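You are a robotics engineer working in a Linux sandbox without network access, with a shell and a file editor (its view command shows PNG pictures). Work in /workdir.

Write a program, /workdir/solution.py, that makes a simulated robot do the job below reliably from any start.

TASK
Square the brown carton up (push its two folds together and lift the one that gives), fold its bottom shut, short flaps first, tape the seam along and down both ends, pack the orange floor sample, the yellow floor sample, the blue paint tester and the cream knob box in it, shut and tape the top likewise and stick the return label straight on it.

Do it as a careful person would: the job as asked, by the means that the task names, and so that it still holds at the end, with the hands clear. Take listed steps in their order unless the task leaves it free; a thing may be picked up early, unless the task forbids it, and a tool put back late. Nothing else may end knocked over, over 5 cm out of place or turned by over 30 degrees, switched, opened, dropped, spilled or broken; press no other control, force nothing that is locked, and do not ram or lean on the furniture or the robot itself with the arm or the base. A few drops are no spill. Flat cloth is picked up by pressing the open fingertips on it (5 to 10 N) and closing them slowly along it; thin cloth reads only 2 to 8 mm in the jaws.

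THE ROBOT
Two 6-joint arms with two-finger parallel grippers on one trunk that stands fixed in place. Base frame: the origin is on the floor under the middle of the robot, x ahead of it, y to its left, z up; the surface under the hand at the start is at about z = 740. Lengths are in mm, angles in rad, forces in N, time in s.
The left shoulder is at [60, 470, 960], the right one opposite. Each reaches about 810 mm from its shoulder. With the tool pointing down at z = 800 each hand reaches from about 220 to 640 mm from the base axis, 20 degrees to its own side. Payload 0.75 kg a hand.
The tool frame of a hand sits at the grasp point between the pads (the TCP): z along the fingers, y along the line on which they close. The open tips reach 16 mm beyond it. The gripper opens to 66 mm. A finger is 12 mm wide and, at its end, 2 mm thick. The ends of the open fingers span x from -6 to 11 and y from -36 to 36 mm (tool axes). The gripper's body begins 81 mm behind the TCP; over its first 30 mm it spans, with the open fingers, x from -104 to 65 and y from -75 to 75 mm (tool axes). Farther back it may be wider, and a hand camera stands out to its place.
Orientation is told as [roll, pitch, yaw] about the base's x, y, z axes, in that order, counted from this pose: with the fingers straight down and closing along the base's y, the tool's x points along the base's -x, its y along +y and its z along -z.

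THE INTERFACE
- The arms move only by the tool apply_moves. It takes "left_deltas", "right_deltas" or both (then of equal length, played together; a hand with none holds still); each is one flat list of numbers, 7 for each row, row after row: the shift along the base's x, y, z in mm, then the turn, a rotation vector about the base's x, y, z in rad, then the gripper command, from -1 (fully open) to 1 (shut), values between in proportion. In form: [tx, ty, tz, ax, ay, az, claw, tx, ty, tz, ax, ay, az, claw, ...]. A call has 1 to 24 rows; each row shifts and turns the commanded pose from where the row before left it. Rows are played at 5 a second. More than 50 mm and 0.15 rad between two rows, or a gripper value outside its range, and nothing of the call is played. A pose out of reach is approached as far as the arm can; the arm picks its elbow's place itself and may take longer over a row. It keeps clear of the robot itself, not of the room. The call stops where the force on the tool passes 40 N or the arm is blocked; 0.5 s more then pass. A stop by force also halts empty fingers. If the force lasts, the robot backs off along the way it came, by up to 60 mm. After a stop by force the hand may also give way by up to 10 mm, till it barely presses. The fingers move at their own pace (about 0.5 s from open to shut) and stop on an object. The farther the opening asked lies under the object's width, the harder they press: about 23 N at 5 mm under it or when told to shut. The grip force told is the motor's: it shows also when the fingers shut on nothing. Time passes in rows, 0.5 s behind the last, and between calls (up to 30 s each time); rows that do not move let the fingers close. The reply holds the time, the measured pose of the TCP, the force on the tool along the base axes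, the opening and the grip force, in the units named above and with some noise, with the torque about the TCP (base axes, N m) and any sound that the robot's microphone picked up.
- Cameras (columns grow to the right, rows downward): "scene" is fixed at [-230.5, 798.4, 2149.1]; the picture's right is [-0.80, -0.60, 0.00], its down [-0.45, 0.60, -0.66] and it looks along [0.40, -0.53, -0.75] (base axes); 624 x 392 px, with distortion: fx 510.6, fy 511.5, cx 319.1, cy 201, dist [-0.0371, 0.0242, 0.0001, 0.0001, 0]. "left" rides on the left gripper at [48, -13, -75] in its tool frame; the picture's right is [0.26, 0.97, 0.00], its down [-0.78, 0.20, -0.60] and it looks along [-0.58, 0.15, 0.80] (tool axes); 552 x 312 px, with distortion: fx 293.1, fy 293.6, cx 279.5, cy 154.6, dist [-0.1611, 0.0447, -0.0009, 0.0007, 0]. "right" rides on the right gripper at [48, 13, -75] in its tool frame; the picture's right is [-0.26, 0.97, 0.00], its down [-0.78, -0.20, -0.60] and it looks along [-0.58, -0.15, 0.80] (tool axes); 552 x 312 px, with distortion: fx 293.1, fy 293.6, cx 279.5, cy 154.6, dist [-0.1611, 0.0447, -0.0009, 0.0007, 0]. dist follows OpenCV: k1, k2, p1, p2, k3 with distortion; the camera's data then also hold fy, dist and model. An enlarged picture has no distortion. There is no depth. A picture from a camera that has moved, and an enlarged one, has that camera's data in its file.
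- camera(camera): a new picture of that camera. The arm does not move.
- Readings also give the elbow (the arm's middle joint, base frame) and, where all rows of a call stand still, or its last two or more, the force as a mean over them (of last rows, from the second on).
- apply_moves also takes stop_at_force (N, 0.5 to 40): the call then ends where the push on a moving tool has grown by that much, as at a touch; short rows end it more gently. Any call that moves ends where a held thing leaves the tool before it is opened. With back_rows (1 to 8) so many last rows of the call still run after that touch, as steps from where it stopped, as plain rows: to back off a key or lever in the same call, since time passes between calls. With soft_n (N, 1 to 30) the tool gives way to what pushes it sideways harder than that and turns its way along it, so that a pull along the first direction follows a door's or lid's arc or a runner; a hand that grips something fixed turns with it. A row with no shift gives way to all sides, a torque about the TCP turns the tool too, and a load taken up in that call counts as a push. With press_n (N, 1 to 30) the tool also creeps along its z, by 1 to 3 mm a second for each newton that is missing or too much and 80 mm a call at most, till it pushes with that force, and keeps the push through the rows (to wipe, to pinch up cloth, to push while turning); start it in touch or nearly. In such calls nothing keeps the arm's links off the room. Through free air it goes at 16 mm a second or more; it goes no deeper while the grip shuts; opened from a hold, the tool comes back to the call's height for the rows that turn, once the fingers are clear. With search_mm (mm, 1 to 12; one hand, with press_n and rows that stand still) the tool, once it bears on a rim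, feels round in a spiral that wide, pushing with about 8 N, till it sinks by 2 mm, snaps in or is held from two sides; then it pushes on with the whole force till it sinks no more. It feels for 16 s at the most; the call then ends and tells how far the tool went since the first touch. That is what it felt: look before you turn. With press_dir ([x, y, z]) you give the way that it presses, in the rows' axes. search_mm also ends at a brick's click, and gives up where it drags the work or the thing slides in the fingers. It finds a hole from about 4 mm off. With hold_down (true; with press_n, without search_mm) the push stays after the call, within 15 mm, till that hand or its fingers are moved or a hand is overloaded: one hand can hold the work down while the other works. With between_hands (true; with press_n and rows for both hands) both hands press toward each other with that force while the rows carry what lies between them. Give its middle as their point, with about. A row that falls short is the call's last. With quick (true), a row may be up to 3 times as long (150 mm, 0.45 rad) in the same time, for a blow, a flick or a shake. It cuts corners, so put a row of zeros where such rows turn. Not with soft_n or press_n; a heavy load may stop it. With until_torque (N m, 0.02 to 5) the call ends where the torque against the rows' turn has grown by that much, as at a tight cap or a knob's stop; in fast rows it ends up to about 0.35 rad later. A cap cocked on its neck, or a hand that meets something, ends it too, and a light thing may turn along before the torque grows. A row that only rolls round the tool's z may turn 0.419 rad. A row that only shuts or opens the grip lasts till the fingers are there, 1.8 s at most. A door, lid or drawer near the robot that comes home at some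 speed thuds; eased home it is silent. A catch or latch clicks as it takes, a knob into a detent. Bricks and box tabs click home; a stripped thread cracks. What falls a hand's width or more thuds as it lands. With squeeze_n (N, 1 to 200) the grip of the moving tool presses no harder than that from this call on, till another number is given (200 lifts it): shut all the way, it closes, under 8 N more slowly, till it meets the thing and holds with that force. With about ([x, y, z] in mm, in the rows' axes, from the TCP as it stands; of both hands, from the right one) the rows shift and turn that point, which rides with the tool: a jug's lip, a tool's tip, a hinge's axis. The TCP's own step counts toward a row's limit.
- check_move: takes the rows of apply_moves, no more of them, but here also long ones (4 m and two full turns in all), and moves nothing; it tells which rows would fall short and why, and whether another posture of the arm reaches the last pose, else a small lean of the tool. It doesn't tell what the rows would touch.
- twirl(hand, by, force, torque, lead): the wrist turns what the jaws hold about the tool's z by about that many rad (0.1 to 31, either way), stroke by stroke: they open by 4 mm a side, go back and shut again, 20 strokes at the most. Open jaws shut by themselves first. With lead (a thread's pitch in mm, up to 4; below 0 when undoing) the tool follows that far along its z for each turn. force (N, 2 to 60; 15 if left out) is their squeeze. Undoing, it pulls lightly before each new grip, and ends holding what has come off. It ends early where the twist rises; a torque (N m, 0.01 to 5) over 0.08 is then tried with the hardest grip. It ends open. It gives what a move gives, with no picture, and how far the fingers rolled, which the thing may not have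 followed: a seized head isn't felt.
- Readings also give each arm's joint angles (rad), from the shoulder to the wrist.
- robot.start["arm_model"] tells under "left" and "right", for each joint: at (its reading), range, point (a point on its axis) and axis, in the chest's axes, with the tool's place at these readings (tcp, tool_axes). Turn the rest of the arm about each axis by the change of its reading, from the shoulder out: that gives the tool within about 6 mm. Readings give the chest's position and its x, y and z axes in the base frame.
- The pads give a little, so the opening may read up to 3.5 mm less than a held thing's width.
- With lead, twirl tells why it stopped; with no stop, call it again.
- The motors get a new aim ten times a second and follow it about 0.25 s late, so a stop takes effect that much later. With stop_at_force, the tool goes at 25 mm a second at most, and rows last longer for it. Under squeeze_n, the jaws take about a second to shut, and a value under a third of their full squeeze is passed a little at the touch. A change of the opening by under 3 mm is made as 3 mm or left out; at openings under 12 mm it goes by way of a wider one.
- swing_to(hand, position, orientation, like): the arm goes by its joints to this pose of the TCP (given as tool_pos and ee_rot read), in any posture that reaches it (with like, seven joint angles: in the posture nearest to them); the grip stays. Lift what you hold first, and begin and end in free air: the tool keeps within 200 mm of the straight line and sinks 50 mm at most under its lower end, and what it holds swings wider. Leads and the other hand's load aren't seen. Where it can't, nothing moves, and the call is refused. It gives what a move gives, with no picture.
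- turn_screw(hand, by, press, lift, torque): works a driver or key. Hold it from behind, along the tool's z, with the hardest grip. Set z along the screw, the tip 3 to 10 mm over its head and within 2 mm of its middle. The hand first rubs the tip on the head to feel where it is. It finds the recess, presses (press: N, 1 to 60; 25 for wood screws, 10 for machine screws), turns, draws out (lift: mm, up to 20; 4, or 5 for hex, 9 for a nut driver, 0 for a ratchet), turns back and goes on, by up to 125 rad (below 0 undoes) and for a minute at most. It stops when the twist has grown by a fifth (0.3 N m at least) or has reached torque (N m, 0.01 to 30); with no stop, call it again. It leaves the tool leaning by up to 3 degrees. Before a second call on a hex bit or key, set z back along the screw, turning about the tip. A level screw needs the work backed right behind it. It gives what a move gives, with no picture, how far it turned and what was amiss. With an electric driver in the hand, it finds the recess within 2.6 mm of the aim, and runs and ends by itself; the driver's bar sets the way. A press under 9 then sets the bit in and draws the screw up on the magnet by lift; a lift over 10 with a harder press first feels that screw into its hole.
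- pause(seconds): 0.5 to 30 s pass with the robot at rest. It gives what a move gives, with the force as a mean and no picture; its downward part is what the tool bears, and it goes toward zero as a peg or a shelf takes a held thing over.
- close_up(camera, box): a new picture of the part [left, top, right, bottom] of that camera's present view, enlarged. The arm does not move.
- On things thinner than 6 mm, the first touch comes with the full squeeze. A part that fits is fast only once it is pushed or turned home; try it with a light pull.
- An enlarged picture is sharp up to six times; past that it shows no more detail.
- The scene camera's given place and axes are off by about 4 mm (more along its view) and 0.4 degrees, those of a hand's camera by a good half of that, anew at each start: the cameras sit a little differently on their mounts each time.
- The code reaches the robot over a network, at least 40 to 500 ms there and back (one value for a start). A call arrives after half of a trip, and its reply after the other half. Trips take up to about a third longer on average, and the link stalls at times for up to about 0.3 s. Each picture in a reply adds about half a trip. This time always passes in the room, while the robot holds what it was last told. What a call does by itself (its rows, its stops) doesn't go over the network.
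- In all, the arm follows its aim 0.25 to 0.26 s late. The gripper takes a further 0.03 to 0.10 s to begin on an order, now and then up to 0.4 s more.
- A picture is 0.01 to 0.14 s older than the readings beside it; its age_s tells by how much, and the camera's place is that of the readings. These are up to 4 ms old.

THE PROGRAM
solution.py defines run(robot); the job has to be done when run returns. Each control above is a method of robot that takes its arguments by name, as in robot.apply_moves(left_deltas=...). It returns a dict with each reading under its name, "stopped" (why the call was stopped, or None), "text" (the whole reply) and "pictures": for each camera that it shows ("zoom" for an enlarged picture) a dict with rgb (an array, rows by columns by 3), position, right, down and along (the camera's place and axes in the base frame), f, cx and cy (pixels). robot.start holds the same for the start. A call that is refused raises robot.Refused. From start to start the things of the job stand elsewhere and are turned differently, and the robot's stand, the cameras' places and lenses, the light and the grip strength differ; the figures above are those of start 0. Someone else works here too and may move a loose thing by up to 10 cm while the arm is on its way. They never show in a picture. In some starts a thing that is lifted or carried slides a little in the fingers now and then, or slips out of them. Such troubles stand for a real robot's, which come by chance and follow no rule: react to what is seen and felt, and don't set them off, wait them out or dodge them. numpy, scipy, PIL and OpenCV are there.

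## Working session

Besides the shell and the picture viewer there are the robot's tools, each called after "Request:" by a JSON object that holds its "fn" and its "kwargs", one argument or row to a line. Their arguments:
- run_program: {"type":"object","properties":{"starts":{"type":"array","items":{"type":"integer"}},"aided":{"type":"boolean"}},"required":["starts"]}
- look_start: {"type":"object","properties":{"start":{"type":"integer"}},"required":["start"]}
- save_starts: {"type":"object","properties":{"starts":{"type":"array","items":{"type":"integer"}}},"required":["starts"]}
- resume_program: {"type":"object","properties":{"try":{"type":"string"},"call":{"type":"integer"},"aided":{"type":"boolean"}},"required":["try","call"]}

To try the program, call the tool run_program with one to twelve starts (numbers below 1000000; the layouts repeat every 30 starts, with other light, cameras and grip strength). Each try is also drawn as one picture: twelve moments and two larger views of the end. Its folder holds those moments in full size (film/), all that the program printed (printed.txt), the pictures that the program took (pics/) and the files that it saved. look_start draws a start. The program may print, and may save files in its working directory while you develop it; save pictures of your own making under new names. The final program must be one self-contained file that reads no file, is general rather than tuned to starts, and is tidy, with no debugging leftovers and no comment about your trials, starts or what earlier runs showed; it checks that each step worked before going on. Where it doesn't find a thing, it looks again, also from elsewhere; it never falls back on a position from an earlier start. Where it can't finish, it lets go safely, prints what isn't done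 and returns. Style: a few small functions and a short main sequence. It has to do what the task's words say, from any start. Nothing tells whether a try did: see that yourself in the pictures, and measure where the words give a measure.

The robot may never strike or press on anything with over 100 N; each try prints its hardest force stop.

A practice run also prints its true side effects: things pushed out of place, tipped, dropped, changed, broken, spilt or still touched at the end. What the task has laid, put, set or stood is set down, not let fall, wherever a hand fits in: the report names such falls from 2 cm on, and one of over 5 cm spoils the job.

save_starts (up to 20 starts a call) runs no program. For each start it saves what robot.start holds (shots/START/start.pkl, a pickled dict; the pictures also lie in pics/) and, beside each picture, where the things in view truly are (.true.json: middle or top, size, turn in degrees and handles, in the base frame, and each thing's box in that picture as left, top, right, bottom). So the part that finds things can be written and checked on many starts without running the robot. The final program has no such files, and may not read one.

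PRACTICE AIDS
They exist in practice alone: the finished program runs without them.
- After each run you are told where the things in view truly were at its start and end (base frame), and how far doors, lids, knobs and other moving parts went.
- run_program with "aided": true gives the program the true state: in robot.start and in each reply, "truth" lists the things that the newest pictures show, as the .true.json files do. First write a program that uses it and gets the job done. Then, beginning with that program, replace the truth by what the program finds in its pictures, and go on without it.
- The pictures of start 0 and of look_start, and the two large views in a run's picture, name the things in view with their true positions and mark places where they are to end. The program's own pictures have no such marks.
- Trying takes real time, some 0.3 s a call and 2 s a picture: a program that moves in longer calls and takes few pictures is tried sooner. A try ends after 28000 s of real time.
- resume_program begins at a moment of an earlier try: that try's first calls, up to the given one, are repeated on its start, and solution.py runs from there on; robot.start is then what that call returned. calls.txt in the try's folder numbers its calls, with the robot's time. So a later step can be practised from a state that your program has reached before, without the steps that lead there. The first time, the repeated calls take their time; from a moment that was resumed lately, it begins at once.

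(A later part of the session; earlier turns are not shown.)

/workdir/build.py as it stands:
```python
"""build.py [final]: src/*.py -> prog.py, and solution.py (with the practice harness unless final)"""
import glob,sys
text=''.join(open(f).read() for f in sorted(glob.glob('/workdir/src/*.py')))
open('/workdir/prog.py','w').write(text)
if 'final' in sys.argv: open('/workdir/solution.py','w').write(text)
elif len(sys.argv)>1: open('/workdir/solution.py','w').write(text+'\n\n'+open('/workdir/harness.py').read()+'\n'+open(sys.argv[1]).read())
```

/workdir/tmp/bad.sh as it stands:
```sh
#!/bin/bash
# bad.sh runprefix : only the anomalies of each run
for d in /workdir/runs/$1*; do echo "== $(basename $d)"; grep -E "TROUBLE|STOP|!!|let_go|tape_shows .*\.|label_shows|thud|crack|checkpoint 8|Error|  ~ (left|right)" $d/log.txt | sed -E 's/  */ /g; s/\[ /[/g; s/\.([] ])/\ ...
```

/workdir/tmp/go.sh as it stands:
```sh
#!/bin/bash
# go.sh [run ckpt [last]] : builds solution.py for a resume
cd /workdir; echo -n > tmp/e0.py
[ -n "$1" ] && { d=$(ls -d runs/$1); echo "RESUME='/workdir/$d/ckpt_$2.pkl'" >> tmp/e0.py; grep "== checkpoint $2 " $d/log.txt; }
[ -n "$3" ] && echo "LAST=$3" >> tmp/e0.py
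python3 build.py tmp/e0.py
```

View /workdir/tmp/s.png

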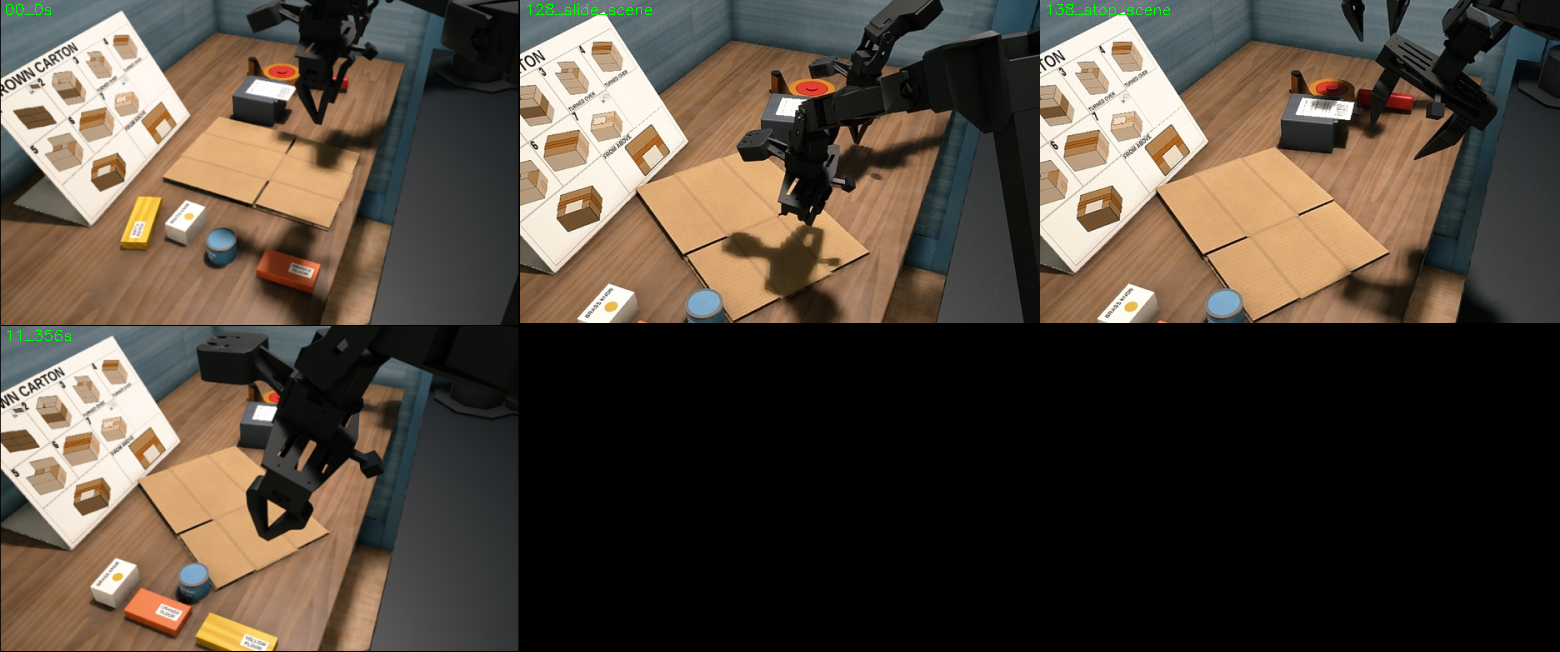

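```bash
cd /workdir; tmp/go.sh
```

```text
(no output)
```

Request:
{"fn": "run_program", "kwargs": {
  "starts": [88,60,64,65,68,69,74,75,76,78,79,81],
  "aided": true
}}

```text
start 88: the program ran to its end; ended at 1669 s after 698 calls; force stops 0; side effects: none; picture: runs/107_start88/film.png
truly, at the start (base frame, mm): brown carton middle [428.0, 20.0, 742.0], turned -90.0 degrees; orange floor sample middle [308.0, 272.0, 750.0], turned -69.0 degrees; brown carton inside top [383.0, 20.0, 823.0], turned -90.0 degrees; yellow floor sample middle [416.0, 225.0, 750.0], turned -92.0 degrees; blue paint tester middle [604.0, 163.0, 760.0], turned -47.0 degrees; cream knob box middle [634.0, 255.0, 759.0], turned 144.0 degrees; return label middle [648.0, -250.0, 815.0], turned -90.0 degrees; brown carton back bottom flap middle [337.0, -140.0, 751.0], turned to 0.0 degrees (shut 90.0, open 0.0); brown carton left bottom flap middle [341.0, 50.0, 748.0], turned to 0.0 degrees (shut 90.0, open 0.0); brown carton left wall middle [428.0, 50.0, 748.0], turned to 2.0 degrees (shut 90.0, open 0.0); brown carton back wall middle [428.0, -140.0, 751.0], turned to 178.0 degrees (shut 90.0, open 0.0); brown carton front bottom flap middle [337.0, 20.0, 742.0], turned to 0.0 degrees (shut 90.0, open 0.0); brown carton left top flap middle [515.0, 50.0, 748.0], turned to 0.0 degrees (shut 90.0, open 0.0); brown carton back top flap middle [519.0, -140.0, 751.0], turned to 0.0 degrees (shut 90.0, open 0.0); brown carton front top flap middle [519.0, 20.0, 742.0], turned to 0.0 degrees (shut 90.0, open 0.0); red tape gun middle [452.0, -368.0, 769.0], turned 5.0 degrees
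truly, at the end (base frame, mm): brown carton middle [476.0, 26.0, 792.0], turned -75.0 degrees; return label middle [362.0, -4.0, 845.0], turned 14.0 degrees; red tape gun middle [443.0, -370.0, 769.0], turned 4.0 degrees; brown carton left wall middle [368.0, 111.0, 792.0], turned to 89.7 degrees (shut 90.0, open 0.0); brown carton left top flap middle [379.0, 72.0, 836.0], turned to 94.8 degrees (shut 90.0, open 0.0); brown carton right top flap middle [417.0, -65.0, 836.0], turned to 94.6 degrees (shut 90.0, open 0.0); brown carton right wall middle [427.0, -104.0, 792.0], turned to 89.7 degrees (shut 90.0, open 0.0)
truly, parts that move: brown carton back bottom flap turns from 90 (shut) to 0 (open) degrees: 0 at the start, -79 to 90.7 on the way, 90 at the end; brown carton left bottom flap turns from 90 (shut) to 0 (open) degrees: 0 at the start, -13 to 167.1 on the way, 89.7 at the end; brown carton left wall turns from 90 (shut) to 0 (open) degrees: 2 at the start, 2 to 135 on the way, 89.7 at the end; brown carton back wall turns from 90 (shut) to 0 (open) degrees: 178 at the start, 45 to 178 on the way, 90.3 at the end; brown carton front bottom flap turns from 90 (shut) to 0 (open) degrees: 0 at the start, -0.1 to 90.7 on the way, 90 at the end; brown carton left top flap turns from 90 (shut) to 0 (open) degrees: 0 at the start, -12.7 to 166.8 on the way, 94.8 at the end; brown carton back top flap turns from 90 (shut) to 0 (open) degrees: 0 at the start, -4.9 to 90.6 on the way, 90.5 at the end; brown carton front top flap turns from 90 (shut) to 0 (open) degrees: 0 at the start, -1.4 to 90.6 on the way, 90.5 at the end
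done

start 60: the program ran to its end; ended at 1467 s after 712 calls; force stops 0; side effects: none; picture: runs/107_start60/film.png
truly, at the start (base frame, mm): brown carton middle [374.0, -108.0, 742.0], turned -79.0 degrees; orange floor sample middle [319.0, 172.0, 750.0], turned -78.0 degrees; brown carton inside top [330.0, -116.0, 823.0], turned -79.0 degrees; yellow floor sample middle [456.0, 93.0, 750.0], turned 50.0 degrees; blue paint tester middle [627.0, -150.0, 760.0], turned -89.0 degrees; cream knob box middle [635.0, 178.0, 759.0], turned 91.0 degrees; return label middle [678.0, -328.0, 815.0], turned -93.0 degrees; brown carton back wall middle [404.0, -265.0, 751.0], turned to 178.0 degrees (shut 90.0, open 0.0); brown carton left wall middle [368.0, -78.0, 748.0], turned to 2.0 degrees (shut 90.0, open 0.0); brown carton back bottom flap middle [315.0, -282.0, 751.0], turned to 0.0 degrees (shut 90.0, open 0.0); brown carton front bottom flap middle [284.0, -125.0, 742.0], turned to 0.0 degrees (shut 90.0, open 0.0); brown carton left bottom flap middle [282.0, -95.0, 748.0], turned to 0.0 degrees (shut 90.0, open 0.0); brown carton back top flap middle [494.0, -247.0, 751.0], turned to 0.0 degrees (shut 90.0, open 0.0); brown carton front top flap middle [464.0, -90.0, 742.0], turned to 0.0 degrees (shut 90.0, open 0.0); brown carton left top flap middle [454.0, -61.0, 748.0], turned to 0.0 degrees (shut 90.0, open 0.0); label feeder middle [704.0, -329.0, 777.0], turned -93.0 degrees
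truly, at the end (base frame, mm): brown carton middle [476.0, 26.0, 792.0], turned -74.0 degrees; return label middle [361.0, -2.0, 845.0], turned 15.0 degrees; brown carton left wall middle [367.0, 111.0, 792.0], turned to 89.4 degrees (shut 90.0, open 0.0); brown carton left top flap middle [378.0, 72.0, 837.0], turned to 92.9 degrees (shut 90.0, open 0.0); red tape gun middle [538.0, -485.0, 769.0], turned -15.0 degrees; brown carton right top flap middle [416.0, -65.0, 836.0], turned to 94.4 degrees (shut 90.0, open 0.0); brown carton right wall middle [427.0, -104.0, 792.0], turned to 89.4 degrees (shut 90.0, open 0.0)
truly, parts that move: brown carton back wall turns from 90 (shut) to 0 (open) degrees: 178 at the start, 45 to 178 on the way, 90.6 at the end; brown carton left wall turns from 90 (shut) to 0 (open) degrees: 2 at the start, 2 to 135 on the way, 89.4 at the end; brown carton back bottom flap turns from 90 (shut) to 0 (open) degrees: 0 at the start, -81.4 to 90.7 on the way, 90 at the end; brown carton front bottom flap turns from 90 (shut) to 0 (open) degrees: 0 at the start, -0.1 to 90.7 on the way, 90 at the end; brown carton left bottom flap turns from 90 (shut) to 0 (open) degrees: 0 at the start, -12.6 to 167.2 on the way, 89.7 at the end; brown carton back top flap turns from 90 (shut) to 0 (open) degrees: 0 at the start, -4.2 to 90.5 on the way, 90.5 at the end; brown carton front top flap turns from 90 (shut) to 0 (open) degrees: 0 at the start, -0.8 to 90.5 on the way, 90.4 at the end; brown carton left top flap turns from 90 (shut) to 0 (open) degrees: 0 at the start, -13.1 to 164 on the way, 92.9 at the end
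done

start 64: the program ran to its end; ended at 1381 s after 662 calls; force stops 0; side effects: none; picture: runs/107_start64/film.png
truly, at the start (base frame, mm): brown carton middle [430.0, 92.0, 742.0], turned -79.0 degrees; orange floor sample middle [364.0, 264.0, 750.0], turned 164.0 degrees; brown carton inside top [386.0, 84.0, 823.0], turned -79.0 degrees; yellow floor sample middle [512.0, 346.0, 750.0], turned 107.0 degrees; blue paint tester middle [651.0, 128.0, 760.0], turned -68.0 degrees; cream knob box middle [634.0, 258.0, 759.0], turned -137.0 degrees; return label middle [718.0, -260.0, 815.0], turned -86.0 degrees; brown carton left top flap middle [511.0, 137.0, 748.0], turned to 0.0 degrees (shut 90.0, open 0.0); brown carton left wall middle [425.0, 121.0, 748.0], turned to 2.0 degrees (shut 90.0, open 0.0); brown carton back bottom flap middle [370.0, -82.0, 751.0], turned to 0.0 degrees (shut 90.0, open 0.0); brown carton front top flap middle [520.0, 109.0, 742.0], turned to 0.0 degrees (shut 90.0, open 0.0); brown carton left bottom flap middle [339.0, 105.0, 748.0], turned to 0.0 degrees (shut 90.0, open 0.0); brown carton front bottom flap middle [340.0, 75.0, 742.0], turned to 0.0 degrees (shut 90.0, open 0.0); brown carton back wall middle [460.0, -65.0, 751.0], turned to 178.0 degrees (shut 90.0, open 0.0); brown carton back top flap middle [549.0, -49.0, 751.0], turned to 0.0 degrees (shut 90.0, open 0.0); red tape gun middle [431.0, -336.0, 769.0], turned 8.0 degrees
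truly, at the end (base frame, mm): brown carton middle [476.0, 27.0, 792.0], turned -73.0 degrees; return label middle [362.0, 0.0, 845.0], turned 11.0 degrees; red tape gun middle [431.0, -335.0, 769.0], turned 9.0 degrees; brown carton left wall middle [365.0, 113.0, 792.0], turned to 91.8 degrees (shut 90.0, open 0.0); brown carton left top flap middle [376.0, 74.0, 838.0], turned to 92.0 degrees (shut 90.0, open 0.0); brown carton right top flap middle [419.0, -62.0, 836.0], turned to 94.3 degrees (shut 90.0, open 0.0); brown carton right wall middle [430.0, -101.0, 792.0], turned to 91.8 degrees (shut 90.0, open 0.0)
truly, parts that move: brown carton left top flap turns from 90 (shut) to 0 (open) degrees: 0 at the start, -12.7 to 162.8 on the way, 92 at the end; brown carton left wall turns from 90 (shut) to 0 (open) degrees: 2 at the start, 2 to 135 on the way, 91.8 at the end; brown carton back bottom flap turns from 90 (shut) to 0 (open) degrees: 0 at the start, -81.7 to 90.5 on the way, 90 at the end; brown carton front top flap turns from 90 (shut) to 0 (open) degrees: 0 at the start, -0.5 to 90.4 on the way, 90.3 at the end; brown carton left bottom flap turns from 90 (shut) to 0 (open) degrees: 0 at the start, -12.6 to 167.1 on the way, 89.7 at the end; brown carton front bottom flap turns from 90 (shut) to 0 (open) degrees: 0 at the start, -0.1 to 90.4 on the way, 90 at the end; brown carton back wall turns from 90 (shut) to 0 (open) degrees: 178 at the start, 45 to 178 on the way, 88.2 at the end; brown carton back top flap turns from 90 (shut) to 0 (open) degrees: 0 at the start, -4.8 to 90.4 on the way, 90.4 at the end
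done

start 65: the program ran to its end; ended at 1510 s after 699 calls; force stops 0; side effects: none; picture: runs/107_start65/film.png
truly, at the start (base frame, mm): brown carton middle [421.0, 27.0, 742.0], turned -103.0 degrees; orange floor sample middle [314.0, 295.0, 750.0], turned -44.0 degrees; brown carton inside top [377.0, 37.0, 823.0], turned -103.0 degrees; yellow floor sample middle [489.0, 276.0, 750.0], turned 26.0 degrees; blue paint tester middle [624.0, 254.0, 760.0], turned 79.0 degrees; cream knob box middle [645.0, 72.0, 759.0], turned -26.0 degrees; return label middle [618.0, -178.0, 815.0], turned -104.0 degrees; brown carton back bottom flap middle [296.0, -108.0, 751.0], turned to 0.0 degrees (shut 90.0, open 0.0); brown carton back wall middle [385.0, -129.0, 751.0], turned to 178.0 degrees (shut 90.0, open 0.0); brown carton back top flap middle [474.0, -149.0, 751.0], turned to 0.0 degrees (shut 90.0, open 0.0); brown carton left bottom flap middle [342.0, 76.0, 748.0], turned to 0.0 degrees (shut 90.0, open 0.0); brown carton front bottom flap middle [332.0, 47.0, 742.0], turned to 0.0 degrees (shut 90.0, open 0.0); brown carton left wall middle [428.0, 56.0, 748.0], turned to 2.0 degrees (shut 90.0, open 0.0); brown carton front top flap middle [510.0, 6.0, 742.0], turned to 0.0 degrees (shut 90.0, open 0.0); brown carton left top flap middle [513.0, 37.0, 748.0], turned to 0.0 degrees (shut 90.0, open 0.0); label feeder middle [643.0, -184.0, 777.0], turned -104.0 degrees
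truly, at the end (base frame, mm): brown carton middle [479.0, 28.0, 792.0], turned -73.0 degrees; return label middle [365.0, -2.0, 845.0], turned 19.0 degrees; red tape gun middle [459.0, -408.0, 769.0], turned -6.0 degrees; brown carton left wall middle [369.0, 113.0, 792.0], turned to 90.6 degrees (shut 90.0, open 0.0); brown carton left top flap middle [380.0, 74.0, 836.0], turned to 94.9 degrees (shut 90.0, open 0.0); brown carton right top flap middle [422.0, -62.0, 836.0], turned to 94.1 degrees (shut 90.0, open 0.0); brown carton right wall middle [432.0, -102.0, 792.0], turned to 90.6 degrees (shut 90.0, open 0.0)
truly, parts that move: brown carton back bottom flap turns from 90 (shut) to 0 (open) degrees: 0 at the start, -79.6 to 90.7 on the way, 90 at the end; brown carton back wall turns from 90 (shut) to 0 (open) degrees: 178 at the start, 45 to 178 on the way, 89.4 at the end; brown carton back top flap turns from 90 (shut) to 0 (open) degrees: 0 at the start, -5.1 to 90.6 on the way, 90.5 at the end; brown carton left bottom flap turns from 90 (shut) to 0 (open) degrees: 0 at the start, -13.2 to 167.3 on the way, 89.7 at the end; brown carton front bottom flap turns from 90 (shut) to 0 (open) degrees: 0 at the start, -0.1 to 90.6 on the way, 90 at the end; brown carton left wall turns from 90 (shut) to 0 (open) degrees: 2 at the start, 2 to 135 on the way, 90.6 at the end; brown carton front top flap turns from 90 (shut) to 0 (open) degrees: 0 at the start, -1 to 90.5 on the way, 90.4 at the end; brown carton left top flap turns from 90 (shut) to 0 (open) degrees: 0 at the start, -12.7 to 167.1 on the way, 94.9 at the end
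done

start 68: the program ran to its end; ended at 1755 s after 744 calls; force stops 0; side effects: none; picture: runs/107_start68/film.png
truly, at the start (base frame, mm): brown carton middle [389.0, -96.0, 742.0], turned -91.0 degrees; orange floor sample middle [596.0, 168.0, 750.0], turned -157.0 degrees; brown carton inside top [344.0, -95.0, 823.0], turned -91.0 degrees; yellow floor sample middle [458.0, 96.0, 750.0], turned -106.0 degrees; blue paint tester middle [619.0, -120.0, 760.0], turned -15.0 degrees; cream knob box middle [597.0, 37.0, 759.0], turned 54.0 degrees; return label middle [664.0, -390.0, 815.0], turned -90.0 degrees; brown carton back wall middle [387.0, -255.0, 751.0], turned to 178.0 degrees (shut 90.0, open 0.0); brown carton back top flap middle [478.0, -257.0, 751.0], turned to 0.0 degrees (shut 90.0, open 0.0); brown carton back bottom flap middle [296.0, -254.0, 751.0], turned to 0.0 degrees (shut 90.0, open 0.0); brown carton front top flap middle [480.0, -97.0, 742.0], turned to 0.0 degrees (shut 90.0, open 0.0); brown carton left wall middle [389.0, -65.0, 748.0], turned to 2.0 degrees (shut 90.0, open 0.0); brown carton left top flap middle [477.0, -67.0, 748.0], turned to 0.0 degrees (shut 90.0, open 0.0); brown carton front bottom flap middle [298.0, -94.0, 742.0], turned to 0.0 degrees (shut 90.0, open 0.0); brown carton left bottom flap middle [302.0, -64.0, 748.0], turned to 0.0 degrees (shut 90.0, open 0.0); red tape gun middle [435.0, -488.0, 769.0], turned 5.0 degrees
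truly, at the end (base frame, mm): brown carton middle [479.0, 27.0, 792.0], turned -73.0 degrees; return label middle [362.0, -1.0, 845.0], turned 15.0 degrees; red tape gun middle [426.0, -487.0, 769.0], turned 3.0 degrees; brown carton left wall middle [367.0, 113.0, 792.0], turned to 91.9 degrees (shut 90.0, open 0.0); brown carton left top flap middle [377.0, 73.0, 836.0], turned to 95.1 degrees (shut 90.0, open 0.0); brown carton right top flap middle [422.0, -62.0, 836.0], turned to 95.1 degrees (shut 90.0, open 0.0); brown carton right wall middle [432.0, -101.0, 792.0], turned to 91.9 degrees (shut 90.0, open 0.0)
truly, parts that move: brown carton back wall turns from 90 (shut) to 0 (open) degrees: 178 at the start, 45 to 178 on the way, 88.1 at the end; brown carton back top flap turns from 90 (shut) to 0 (open) degrees: 0 at the start, -4.9 to 90.4 on the way, 90.4 at the end; brown carton back bottom flap turns from 90 (shut) to 0 (open) degrees: 0 at the start, -82.1 to 90.5 on the way, 90 at the end; brown carton front top flap turns from 90 (shut) to 0 (open) degrees: 0 at the start, -0.3 to 90.5 on the way, 90.3 at the end; brown carton left wall turns from 90 (shut) to 0 (open) degrees: 2 at the start, 2 to 135 on the way, 91.9 at the end; brown carton left top flap turns from 90 (shut) to 0 (open) degrees: 0 at the start, -13.1 to 166.8 on the way, 95.1 at the end; brown carton front bottom flap turns from 90 (shut) to 0 (open) degrees: 0 at the start, -0.1 to 90.5 on the way, 90 at the end; brown carton left bottom flap turns from 90 (shut) to 0 (open) degrees: 0 at the start, -12.9 to 167.3 on the way, 89.7 at the end
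done

start 69: the program ran to its end; ended at 1402 s after 650 calls; force stops 0; side effects: none; picture: runs/107_start69/film.png
truly, at the start (base frame, mm): brown carton middle [407.0, 27.0, 742.0], turned -94.0 degrees; orange floor sample middle [569.0, 205.0, 750.0], turned -65.0 degrees; brown carton inside top [362.0, 30.0, 823.0], turned -94.0 degrees; yellow floor sample middle [320.0, 301.0, 750.0], turned -70.0 degrees; blue paint tester middle [453.0, 229.0, 760.0], turned -92.0 degrees; cream knob box middle [475.0, 313.0, 759.0], turned -174.0 degrees; return label middle [642.0, -227.0, 815.0], turned -79.0 degrees; brown carton back bottom flap middle [305.0, -126.0, 751.0], turned to 0.0 degrees (shut 90.0, open 0.0); brown carton back wall middle [396.0, -132.0, 751.0], turned to 178.0 degrees (shut 90.0, open 0.0); brown carton front bottom flap middle [316.0, 33.0, 742.0], turned to 0.0 degrees (shut 90.0, open 0.0); brown carton left bottom flap middle [322.0, 63.0, 748.0], turned to 0.0 degrees (shut 90.0, open 0.0); brown carton left wall middle [409.0, 57.0, 748.0], turned to 2.0 degrees (shut 90.0, open 0.0); brown carton back top flap middle [487.0, -138.0, 751.0], turned to 0.0 degrees (shut 90.0, open 0.0); brown carton front top flap middle [498.0, 21.0, 742.0], turned to 0.0 degrees (shut 90.0, open 0.0); brown carton left top flap middle [496.0, 52.0, 748.0], turned to 0.0 degrees (shut 90.0, open 0.0); red tape gun middle [426.0, -346.0, 769.0], turned -1.0 degrees
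truly, at the end (base frame, mm): brown carton middle [478.0, 32.0, 792.0], turned -73.0 degrees; return label middle [363.0, -1.0, 845.0], turned 14.0 degrees; red tape gun middle [417.0, -348.0, 769.0], turned -3.0 degrees; brown carton left wall middle [367.0, 116.0, 792.0], turned to 90.4 degrees (shut 90.0, open 0.0); brown carton left top flap middle [378.0, 77.0, 836.0], turned to 94.2 degrees (shut 90.0, open 0.0); brown carton right top flap middle [420.0, -59.0, 836.0], turned to 94.6 degrees (shut 90.0, open 0.0); brown carton right wall middle [431.0, -98.0, 792.0], turned to 90.4 degrees (shut 90.0, open 0.0)
truly, parts that move: brown carton back bottom flap turns from 90 (shut) to 0 (open) degrees: 0 at the start, -87.3 to 90.7 on the way, 90 at the end; brown carton back wall turns from 90 (shut) to 0 (open) degrees: 178 at the start, 45 to 178 on the way, 89.6 at the end; brown carton front bottom flap turns from 90 (shut) to 0 (open) degrees: 0 at the start, 0 to 90.6 on the way, 90 at the end; brown carton left bottom flap turns from 90 (shut) to 0 (open) degrees: 0 at the start, -13.9 to 167.2 on the way, 89.7 at the end; brown carton left wall turns from 90 (shut) to 0 (open) degrees: 2 at the start, 2 to 135 on the way, 90.4 at the end; brown carton back top flap turns from 90 (shut) to 0 (open) degrees: 0 at the start, -4.6 to 90.5 on the way, 90.5 at the end; brown carton front top flap turns from 90 (shut) to 0 (open) degrees: 0 at the start, -0.5 to 90.6 on the way, 90.5 at the end; brown carton left top flap turns from 90 (shut) to 0 (open) degrees: 0 at the start, -13.8 to 166.8 on the way, 94.2 at the end
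done

start 74: the program ran to its end; ended at 1536 s after 685 calls; force stops 0; side effects: none; picture: runs/107_start74/film.png
truly, at the start (base frame, mm): brown carton middle [478.0, 70.0, 742.0], turned -90.0 degrees; orange floor sample middle [380.0, 326.0, 750.0], turned -67.0 degrees; brown carton inside top [433.0, 70.0, 823.0], turned -90.0 degrees; yellow floor sample middle [466.0, 275.0, 750.0], turned -92.0 degrees; blue paint tester middle [548.0, 285.0, 760.0], turned -141.0 degrees; cream knob box middle [728.0, 265.0, 759.0], turned -72.0 degrees; return label middle [698.0, -200.0, 815.0], turned -90.0 degrees; brown carton back bottom flap middle [387.0, -90.0, 751.0], turned to 0.0 degrees (shut 90.0, open 0.0); brown carton front bottom flap middle [387.0, 70.0, 742.0], turned to 0.0 degrees (shut 90.0, open 0.0); brown carton back wall middle [478.0, -90.0, 751.0], turned to 178.0 degrees (shut 90.0, open 0.0); brown carton left bottom flap middle [391.0, 100.0, 748.0], turned to 0.0 degrees (shut 90.0, open 0.0); brown carton left wall middle [478.0, 100.0, 748.0], turned to 2.0 degrees (shut 90.0, open 0.0); brown carton back top flap middle [569.0, -90.0, 751.0], turned to 0.0 degrees (shut 90.0, open 0.0); brown carton front top flap middle [569.0, 70.0, 742.0], turned to 0.0 degrees (shut 90.0, open 0.0); brown carton left top flap middle [565.0, 100.0, 748.0], turned to 0.0 degrees (shut 90.0, open 0.0); red tape gun middle [502.0, -318.0, 769.0], turned 5.0 degrees
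truly, at the end (base frame, mm): brown carton middle [478.0, 31.0, 792.0], turned -73.0 degrees; return label middle [366.0, -3.0, 845.0], turned 15.0 degrees; red tape gun middle [497.0, -320.0, 769.0], turned 5.0 degrees; brown carton left wall middle [366.0, 113.0, 792.0], turned to 89.8 degrees (shut 90.0, open 0.0); brown carton left top flap middle [379.0, 74.0, 836.0], turned to 94.3 degrees (shut 90.0, open 0.0); brown carton right top flap middle [421.0, -62.0, 837.0], turned to 93.7 degrees (shut 90.0, open 0.0); brown carton right wall middle [433.0, -101.0, 792.0], turned to 89.8 degrees (shut 90.0, open 0.0)
truly, parts that move: brown carton back bottom flap turns from 90 (shut) to 0 (open) degrees: 0 at the start, -82.1 to 90.7 on the way, 90 at the end; brown carton front bottom flap turns from 90 (shut) to 0 (open) degrees: 0 at the start, -0.1 to 90.7 on the way, 90 at the end; brown carton back wall turns from 90 (shut) to 0 (open) degrees: 178 at the start, 45 to 178 on the way, 90.2 at the end; brown carton left bottom flap turns from 90 (shut) to 0 (open) degrees: 0 at the start, -12.8 to 167 on the way, 89.7 at the end; brown carton left wall turns from 90 (shut) to 0 (open) degrees: 2 at the start, 2 to 135 on the way, 89.8 at the end; brown carton back top flap turns from 90 (shut) to 0 (open) degrees: 0 at the start, -4.1 to 90.5 on the way, 90.5 at the end; brown carton front top flap turns from 90 (shut) to 0 (open) degrees: 0 at the start, -1 to 90.6 on the way, 90.5 at the end; brown carton left top flap turns from 90 (shut) to 0 (open) degrees: 0 at the start, -12.6 to 166.7 on the way, 94.3 at the end
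done

start 75: the program ran to its end; ended at 1530 s after 664 calls; force stops 0; side effects: none; picture: runs/107_start75/film.png
truly, at the start (base frame, mm): brown carton middle [428.0, 20.0, 742.0], turned -90.0 degrees; orange floor sample middle [337.0, 238.0, 750.0], turned -102.0 degrees; brown carton inside top [383.0, 20.0, 823.0], turned -90.0 degrees; yellow floor sample middle [468.0, 214.0, 750.0], turned -168.0 degrees; blue paint tester middle [594.0, 300.0, 760.0], turned 28.0 degrees; cream knob box middle [617.0, 117.0, 759.0], turned 81.0 degrees; return label middle [648.0, -250.0, 815.0], turned -90.0 degrees; brown carton back bottom flap middle [337.0, -140.0, 751.0], turned to 0.0 degrees (shut 90.0, open 0.0); brown carton front bottom flap middle [337.0, 20.0, 742.0], turned to 0.0 degrees (shut 90.0, open 0.0); brown carton left bottom flap middle [341.0, 50.0, 748.0], turned to 0.0 degrees (shut 90.0, open 0.0); brown carton back wall middle [428.0, -140.0, 751.0], turned to 178.0 degrees (shut 90.0, open 0.0); brown carton left wall middle [428.0, 50.0, 748.0], turned to 2.0 degrees (shut 90.0, open 0.0); brown carton left top flap middle [515.0, 50.0, 748.0], turned to 0.0 degrees (shut 90.0, open 0.0); brown carton back top flap middle [519.0, -140.0, 751.0], turned to 0.0 degrees (shut 90.0, open 0.0); brown carton front top flap middle [519.0, 20.0, 742.0], turned to 0.0 degrees (shut 90.0, open 0.0)
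truly, at the end (base frame, mm): brown carton middle [476.0, 25.0, 792.0], turned -74.0 degrees; return label middle [361.0, -6.0, 845.0], turned 16.0 degrees; red tape gun middle [444.0, -371.0, 769.0], turned -1.0 degrees; brown carton left wall middle [366.0, 111.0, 792.0], turned to 89.8 degrees (shut 90.0, open 0.0); brown carton left top flap middle [378.0, 71.0, 837.0], turned to 92.9 degrees (shut 90.0, open 0.0); brown carton right top flap middle [416.0, -66.0, 837.0], turned to 93.4 degrees (shut 90.0, open 0.0); brown carton right wall middle [427.0, -105.0, 792.0], turned to 89.8 degrees (shut 90.0, open 0.0)
truly, parts that move: brown carton back bottom flap turns from 90 (shut) to 0 (open) degrees: 0 at the start, -72.8 to 90.7 on the way, 90 at the end; brown carton front bottom flap turns from 90 (shut) to 0 (open) degrees: 0 at the start, -0.3 to 90.7 on the way, 90 at the end; brown carton left bottom flap turns from 90 (shut) to 0 (open) degrees: 0 at the start, -12.9 to 167.4 on the way, 89.7 at the end; brown carton back wall turns from 90 (shut) to 0 (open) degrees: 178 at the start, 45 to 178 on the way, 90.2 at the end; brown carton left wall turns from 90 (shut) to 0 (open) degrees: 2 at the start, 2 to 135 on the way, 89.8 at the end; brown carton left top flap turns from 90 (shut) to 0 (open) degrees: 0 at the start, -13 to 164.1 on the way, 92.9 at the end; brown carton back top flap turns from 90 (shut) to 0 (open) degrees: 0 at the start, -4.5 to 90.5 on the way, 90.3 at the end; brown carton front top flap turns from 90 (shut) to 0 (open) degrees: 0 at the start, -1.1 to 90.5 on the way, 90.4 at the end
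done

start 76: the program ran to its end; ended at 1582 s after 695 calls; force stops 0; side effects: none; picture: runs/107_start76/film.png
truly, at the start (base frame, mm): brown carton middle [439.0, 22.0, 742.0], turned -82.0 degrees; orange floor sample middle [312.0, 311.0, 750.0], turned -156.0 degrees; brown carton inside top [395.0, 15.0, 823.0], turned -82.0 degrees; yellow floor sample middle [501.0, 233.0, 750.0], turned 20.0 degrees; blue paint tester middle [474.0, 365.0, 760.0], turned 98.0 degrees; cream knob box middle [643.0, 165.0, 759.0], turned 102.0 degrees; return label middle [700.0, -206.0, 815.0], turned -99.0 degrees; brown carton back bottom flap middle [371.0, -150.0, 751.0], turned to 0.0 degrees (shut 90.0, open 0.0); brown carton front bottom flap middle [349.0, 9.0, 742.0], turned to 0.0 degrees (shut 90.0, open 0.0); brown carton left bottom flap middle [348.0, 39.0, 748.0], turned to 0.0 degrees (shut 90.0, open 0.0); brown carton back wall middle [462.0, -137.0, 751.0], turned to 178.0 degrees (shut 90.0, open 0.0); brown carton left wall middle [435.0, 51.0, 748.0], turned to 2.0 degrees (shut 90.0, open 0.0); brown carton left top flap middle [522.0, 64.0, 748.0], turned to 0.0 degrees (shut 90.0, open 0.0); brown carton back top flap middle [552.0, -124.0, 751.0], turned to 0.0 degrees (shut 90.0, open 0.0); brown carton front top flap middle [530.0, 35.0, 742.0], turned to 0.0 degrees (shut 90.0, open 0.0); red tape gun middle [438.0, -338.0, 769.0], turned 17.0 degrees
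truly, at the end (base frame, mm): brown carton middle [476.0, 32.0, 792.0], turned -73.0 degrees; return label middle [362.0, 0.0, 845.0], turned 17.0 degrees; red tape gun middle [432.0, -338.0, 769.0], turned 29.0 degrees; brown carton left wall middle [365.0, 116.0, 792.0], turned to 90.4 degrees (shut 90.0, open 0.0); brown carton left top flap middle [376.0, 77.0, 837.0], turned to 93.5 degrees (shut 90.0, open 0.0); brown carton right top flap middle [419.0, -59.0, 836.0], turned to 94.9 degrees (shut 90.0, open 0.0); brown carton right wall middle [430.0, -98.0, 792.0], turned to 90.4 degrees (shut 90.0, open 0.0)
truly, parts that move: brown carton back bottom flap turns from 90 (shut) to 0 (open) degrees: 0 at the start, -78.8 to 90.7 on the way, 90 at the end; brown carton front bottom flap turns from 90 (shut) to 0 (open) degrees: 0 at the start, -0.1 to 90.6 on the way, 90 at the end; brown carton left bottom flap turns from 90 (shut) to 0 (open) degrees: 0 at the start, -13.6 to 167.1 on the way, 89.7 at the end; brown carton back wall turns from 90 (shut) to 0 (open) degrees: 178 at the start, 45 to 178 on the way, 89.6 at the end; brown carton left wall turns from 90 (shut) to 0 (open) degrees: 2 at the start, 2 to 135 on the way, 90.4 at the end; brown carton left top flap turns from 90 (shut) to 0 (open) degrees: 0 at the start, -12.4 to 165.2 on the way, 93.5 at the end; brown carton back top flap turns from 90 (shut) to 0 (open) degrees: 0 at the start, -4.9 to 90.5 on the way, 90.4 at the end; brown carton front top flap turns from 90 (shut) to 0 (open) degrees: 0 at the start, -0.8 to 90.6 on the way, 90.5 at the end
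done

start 78: the program ran to its end; ended at 1452 s after 696 calls; force stops 0; side effects: none; picture: runs/107_start78/film.png
truly, at the start (base frame, mm): brown carton middle [428.0, -94.0, 742.0], turned -88.0 degrees; orange floor sample middle [355.0, 105.0, 750.0], turned -15.0 degrees; brown carton inside top [383.0, -95.0, 823.0], turned -88.0 degrees; yellow floor sample middle [450.0, 299.0, 750.0], turned -152.0 degrees; blue paint tester middle [480.0, 107.0, 760.0], turned -158.0 degrees; cream knob box middle [639.0, -169.0, 759.0], turned -148.0 degrees; return label middle [652.0, -380.0, 815.0], turned -89.0 degrees; brown carton back bottom flap middle [341.0, -256.0, 751.0], turned to 0.0 degrees (shut 90.0, open 0.0); brown carton back wall middle [433.0, -254.0, 751.0], turned to 178.0 degrees (shut 90.0, open 0.0); brown carton front bottom flap middle [337.0, -96.0, 742.0], turned to 0.0 degrees (shut 90.0, open 0.0); brown carton left bottom flap middle [340.0, -66.0, 748.0], turned to 0.0 degrees (shut 90.0, open 0.0); brown carton left wall middle [427.0, -64.0, 748.0], turned to 2.0 degrees (shut 90.0, open 0.0); brown carton back top flap middle [524.0, -251.0, 751.0], turned to 0.0 degrees (shut 90.0, open 0.0); brown carton front top flap middle [519.0, -91.0, 742.0], turned to 0.0 degrees (shut 90.0, open 0.0); brown carton left top flap middle [515.0, -61.0, 748.0], turned to 0.0 degrees (shut 90.0, open 0.0); red tape gun middle [445.0, -496.0, 769.0], turned 13.0 degrees
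truly, at the end (base frame, mm): brown carton middle [479.0, 29.0, 792.0], turned -73.0 degrees; return label middle [370.0, -8.0, 845.0], turned 14.0 degrees; red tape gun middle [457.0, -501.0, 769.0], turned 10.0 degrees; brown carton left wall middle [369.0, 111.0, 792.0], turned to 88.4 degrees (shut 90.0, open 0.0); brown carton left top flap middle [382.0, 72.0, 836.0], turned to 94.5 degrees (shut 90.0, open 0.0); brown carton right top flap middle [421.0, -65.0, 838.0], turned to 91.4 degrees (shut 90.0, open 0.0); brown carton right wall middle [433.0, -104.0, 792.0], turned to 88.4 degrees (shut 90.0, open 0.0)
truly, parts that move: brown carton back bottom flap turns from 90 (shut) to 0 (open) degrees: 0 at the start, -78 to 90.5 on the way, 90 at the end; brown carton back wall turns from 90 (shut) to 0 (open) degrees: 178 at the start, 45 to 178 on the way, 91.6 at the end; brown carton front bottom flap turns from 90 (shut) to 0 (open) degrees: 0 at the start, -0.1 to 90.5 on the way, 90 at the end; brown carton left bottom flap turns from 90 (shut) to 0 (open) degrees: 0 at the start, -14.7 to 167.2 on the way, 89.7 at the end; brown carton left wall turns from 90 (shut) to 0 (open) degrees: 2 at the start, 2 to 135 on the way, 88.4 at the end; brown carton back top flap turns from 90 (shut) to 0 (open) degrees: 0 at the start, -5.3 to 90.4 on the way, 90.3 at the end; brown carton front top flap turns from 90 (shut) to 0 (open) degrees: 0 at the start, -1.1 to 90.5 on the way, 90.4 at the end; brown carton left top flap turns from 90 (shut) to 0 (open) degrees: 0 at the start, -13 to 166.3 on the way, 94.5 at the end
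done

start 79: the program ran to its end; ended at 1645 s after 699 calls; force stops 0; side effects: none; picture: runs/107_start79/film.png
truly, at the start (base frame, mm): brown carton middle [346.0, 22.0, 742.0], turned -85.0 degrees; orange floor sample middle [326.0, 193.0, 750.0], turned 21.0 degrees; brown carton inside top [301.0, 18.0, 823.0], turned -85.0 degrees; yellow floor sample middle [454.0, 235.0, 750.0], turned 96.0 degrees; blue paint tester middle [571.0, 178.0, 760.0], turned 1.0 degrees; cream knob box middle [585.0, 291.0, 759.0], turned -52.0 degrees; return label middle [680.0, -251.0, 815.0], turned -95.0 degrees; brown carton left wall middle [343.0, 52.0, 748.0], turned to 2.0 degrees (shut 90.0, open 0.0); brown carton left top flap middle [430.0, 59.0, 748.0], turned to 0.0 degrees (shut 90.0, open 0.0); brown carton back bottom flap middle [267.0, -145.0, 751.0], turned to 0.0 degrees (shut 90.0, open 0.0); brown carton left bottom flap middle [256.0, 45.0, 748.0], turned to 0.0 degrees (shut 90.0, open 0.0); brown carton back wall middle [358.0, -137.0, 751.0], turned to 178.0 degrees (shut 90.0, open 0.0); brown carton front top flap middle [437.0, 29.0, 742.0], turned to 0.0 degrees (shut 90.0, open 0.0); brown carton front bottom flap middle [255.0, 15.0, 742.0], turned to 0.0 degrees (shut 90.0, open 0.0); brown carton back top flap middle [449.0, -130.0, 751.0], turned to 0.0 degrees (shut 90.0, open 0.0); red tape gun middle [430.0, -321.0, 769.0], turned 5.0 degrees
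truly, at the end (base frame, mm): brown carton middle [471.0, 33.0, 792.0], turned -75.0 degrees; return label middle [359.0, 2.0, 845.0], turned 10.0 degrees; red tape gun middle [422.0, -328.0, 769.0], turned 3.0 degrees; brown carton left wall middle [363.0, 121.0, 792.0], turned to 90.5 degrees (shut 90.0, open 0.0); brown carton left top flap middle [373.0, 82.0, 836.0], turned to 94.8 degrees (shut 90.0, open 0.0); brown carton right top flap middle [410.0, -56.0, 835.0], turned to 95.2 degrees (shut 90.0, open 0.0); brown carton right wall middle [420.0, -95.0, 792.0], turned to 90.5 degrees (shut 90.0, open 0.0)
truly, parts that move: brown carton left wall turns from 90 (shut) to 0 (open) degrees: 2 at the start, 2 to 135 on the way, 90.5 at the end; brown carton left top flap turns from 90 (shut) to 0 (open) degrees: 0 at the start, -14.5 to 166.9 on the way, 94.8 at the end; brown carton back bottom flap turns from 90 (shut) to 0 (open) degrees: 0 at the start, -83.6 to 90.7 on the way, 90 at the end; brown carton left bottom flap turns from 90 (shut) to 0 (open) degrees: 0 at the start, -12.6 to 167.1 on the way, 89.7 at the end; brown carton back wall turns from 90 (shut) to 0 (open) degrees: 178 at the start, 45 to 178 on the way, 89.5 at the end; brown carton front top flap turns from 90 (shut) to 0 (open) degrees: 0 at the start, -0.6 to 90.6 on the way, 90.5 at the end; brown carton front bottom flap turns from 90 (shut) to 0 (open) degrees: 0 at the start, -0.1 to 90.6 on the way, 90 at the end; brown carton back top flap turns from 90 (shut) to 0 (open) degrees: 0 at the start, -4.1 to 90.6 on the way, 90.5 at the end
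done

start 81: the program ran to its end; ended at 1384 s after 642 calls; force stops 0; side effects: none; picture: runs/107_start81/film.png
truly, at the start (base frame, mm): brown carton middle [400.0, 49.0, 742.0], turned -96.0 degrees; orange floor sample middle [315.0, 316.0, 750.0], turned 109.0 degrees; brown carton inside top [355.0, 54.0, 823.0], turned -96.0 degrees; yellow floor sample middle [450.0, 297.0, 750.0], turned 140.0 degrees; blue paint tester middle [624.0, 299.0, 760.0], turned 156.0 degrees; cream knob box middle [599.0, 32.0, 759.0], turned 176.0 degrees; return label middle [680.0, -283.0, 815.0], turned -66.0 degrees; brown carton back bottom flap middle [292.0, -100.0, 751.0], turned to 0.0 degrees (shut 90.0, open 0.0); brown carton back wall middle [383.0, -110.0, 751.0], turned to 178.0 degrees (shut 90.0, open 0.0); brown carton back top flap middle [474.0, -119.0, 751.0], turned to 0.0 degrees (shut 90.0, open 0.0); brown carton front bottom flap middle [309.0, 59.0, 742.0], turned to 0.0 degrees (shut 90.0, open 0.0); brown carton left bottom flap middle [316.0, 88.0, 748.0], turned to 0.0 degrees (shut 90.0, open 0.0); brown carton left wall middle [403.0, 79.0, 748.0], turned to 2.0 degrees (shut 90.0, open 0.0); brown carton front top flap middle [490.0, 40.0, 742.0], turned to 0.0 degrees (shut 90.0, open 0.0); brown carton left top flap middle [490.0, 70.0, 748.0], turned to 0.0 degrees (shut 90.0, open 0.0); red tape gun middle [425.0, -388.0, 769.0], turned 6.0 degrees
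truly, at the end (base frame, mm): brown carton middle [470.0, 28.0, 792.0], turned -73.0 degrees; return label middle [355.0, 2.0, 845.0], turned 19.0 degrees; red tape gun middle [430.0, -397.0, 769.0], turned 1.0 degrees; brown carton left wall middle [359.0, 113.0, 792.0], turned to 91.4 degrees (shut 90.0, open 0.0); brown carton left top flap middle [370.0, 74.0, 837.0], turned to 93.1 degrees (shut 90.0, open 0.0); brown carton right top flap middle [413.0, -62.0, 836.0], turned to 94.5 degrees (shut 90.0, open 0.0); brown carton right wall middle [423.0, -101.0, 792.0], turned to 91.4 degrees (shut 90.0, open 0.0)
truly, parts that move: brown carton back bottom flap turns from 90 (shut) to 0 (open) degrees: 0 at the start, -84.1 to 90.5 on the way, 90 at the end; brown carton back wall turns from 90 (shut) to 0 (open) degrees: 178 at the start, 45 to 178 on the way, 88.6 at the end; brown carton back top flap turns from 90 (shut) to 0 (open) degrees: 0 at the start, -4.6 to 90.4 on the way, 90.4 at the end; brown carton front bottom flap turns from 90 (shut) to 0 (open) degrees: 0 at the start, -0.1 to 90.5 on the way, 90 at the end; brown carton left bottom flap turns from 90 (shut) to 0 (open) degrees: 0 at the start, -13.1 to 166.9 on the way, 89.7 at the end; brown carton left wall turns from 90 (shut) to 0 (open) degrees: 2 at the start, 2 to 135 on the way, 91.4 at the end; brown carton front top flap turns from 90 (shut) to 0 (open) degrees: 0 at the start, -1.2 to 90.5 on the way, 90.4 at the end; brown carton left top flap turns from 90 (shut) to 0 (open) degrees: 0 at the start, -12.6 to 165.4 on the way, 93.1 at the end
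done
```

```bash
cd /workdir; N=12 W=130 tmp/bad.sh 107 | grep -v "checkpoint 8"; grep -h label_grasp runs/107*/log.txt
```

```text
== 107_start60
204/402 ~ left hand OOR: row 5 (row 5: the arm would meet the robots body; short by 6.0 mm and 0.017 rad) [lift_wall:1036]
706/1451 label_shows True fit 0.87 [-33 4 90] 
== 107_start64
656/1365 label_shows True fit 0.99 [-35 2 85] 
== 107_start65
180/392 ~ left hand OOR: row 16 (row 16: the arm would meet the robots body; short by 13.0 mm and 0.052 rad) [travel:717]
181/392 ~ left hand OOR: row 1 (row 1: the arm would meet the robots body; short by 10.0 mm and 0.035 rad) [travel:717]
182/393 ~ left hand OOR: row 1 (row 1: the arm would meet the robots body; short by 25.0 mm and 0.07 rad) [settle:676]
182/393 lift_wall TROUBLE a move was stopped (out of reach)
190/410 let_go
195/422 ~ left hand OOR: row 16 (row 16: the arm would meet the robots body; short by 10.0 mm and 0.035 rad) [travel:717]
196/422 ~ left hand OOR: row 1 (row 1: the arm would meet the robots body; short by 7.0 mm and 0.035 rad) [travel:717]
197/423 ~ left hand OOR: row 1 (row 1: the arm would meet the robots body; short by 14.0 mm and 0.052 rad) [settle:676]
200/427 ~ left hand OOR: row 4 (row 4: the arm would meet the robots body; short by 3.0 mm and 0.0 rad) [lift_wall:1036]
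693/1493 label_shows True fit 0.96 [-35 2 93] 
== 107_start68
709/1676 label_grasp TROUBLE the label does not hang from the fingers
737/1734 label_shows True fit 0.90 [-34 5 88] 
== 107_start69
152/345 ~ left hand OOR: row 16 (row 16: the arm would meet the robots body; short by 5.0 mm and 0.017 rad) [travel:717]
155/349 ~ left hand OOR: row 4 (row 4: the arm would meet the robots body; short by 7.0 mm and 0.017 rad) [lift_wall:1036]
616/1335 label_grasp TROUBLE the label does not hang from the fingers
644/1386 label_shows True fit 0.94 [-36 -0 88] 
== 107_start74
414/963 ~ left hand OOR: row 8 (row 8: the arm is stretched; short by 5.0 mm and 0.052 rad) [travel:717]
679/1519 label_shows True fit 0.99 [-35 -1 88] 
== 107_start75
400/955 ~ left hand OOR: row 11 (row 11: the arm is stretched; short by 6.0 mm and 0.07 rad) [travel:717]
657/1510 label_shows True fit 0.92 [-36 -1 91] 
== 107_start76
689/1565 label_shows True fit 0.92 [-35 1 90] 
== 107_start78
66/189 !! stopped in row 7 (left hand): the held thing left the tool [travel:717]
66/189 set_down TROUBLE a move was stopped (stopped in row 7 (left hand): the held thing left the tool; the commanded pose is now 
73/201 let_go
690/1436 label_shows True fit 0.89 [-33 -3 88] 
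== 107_start79
693/1627 label_shows True fit 0.91 [-34 5 84] 
== 107_start81
636/1368 label_shows True fit 0.91 [-34 6 92] 
== 107_start88
99/266 pick_up TROUBLE the paint tester is not in the fingers
108/286 let_go
691/1648 label_shows True fit 0.91 [-35 1 88] 
678/1402 label_grasp fit 0.93 [ 6.  3.  0. 13.] 15.0 39
626/1314 label_grasp fit 0.76 [ 2.  1.  3. 10.] 14.0 37
666/1444 label_grasp fit 0.73 [ 2.  5.  1. 11.] 21.0 38
709/1676 label_grasp TROUBLE the label does not hang from the fingers
616/1335 label_grasp TROUBLE the label does not hang from the fingers
650/1467 label_grasp fit 0.91 [ 2.  3.  0. 11.] 16.0 38
627/1452 label_grasp fit 0.82 [ 1.  1.  0. 11.] 16.0 38
659/1508 label_grasp fit 0.92 [ 1.  2.  1. 10.] 18.0 38
660/1387 label_grasp fit 0.94 [-4.  1.  1. 10.] 15.0 38
664/1568 label_grasp fit 0.78 [5. 5. 6. 9.] 15.0 37
608/1318 label_grasp fit 0.84 [ 7.  4.  4. 12.] 22.0 38
663/1588 label_grasp fit 0.90 [1. 2. 1. 9.] 14.0 37
```

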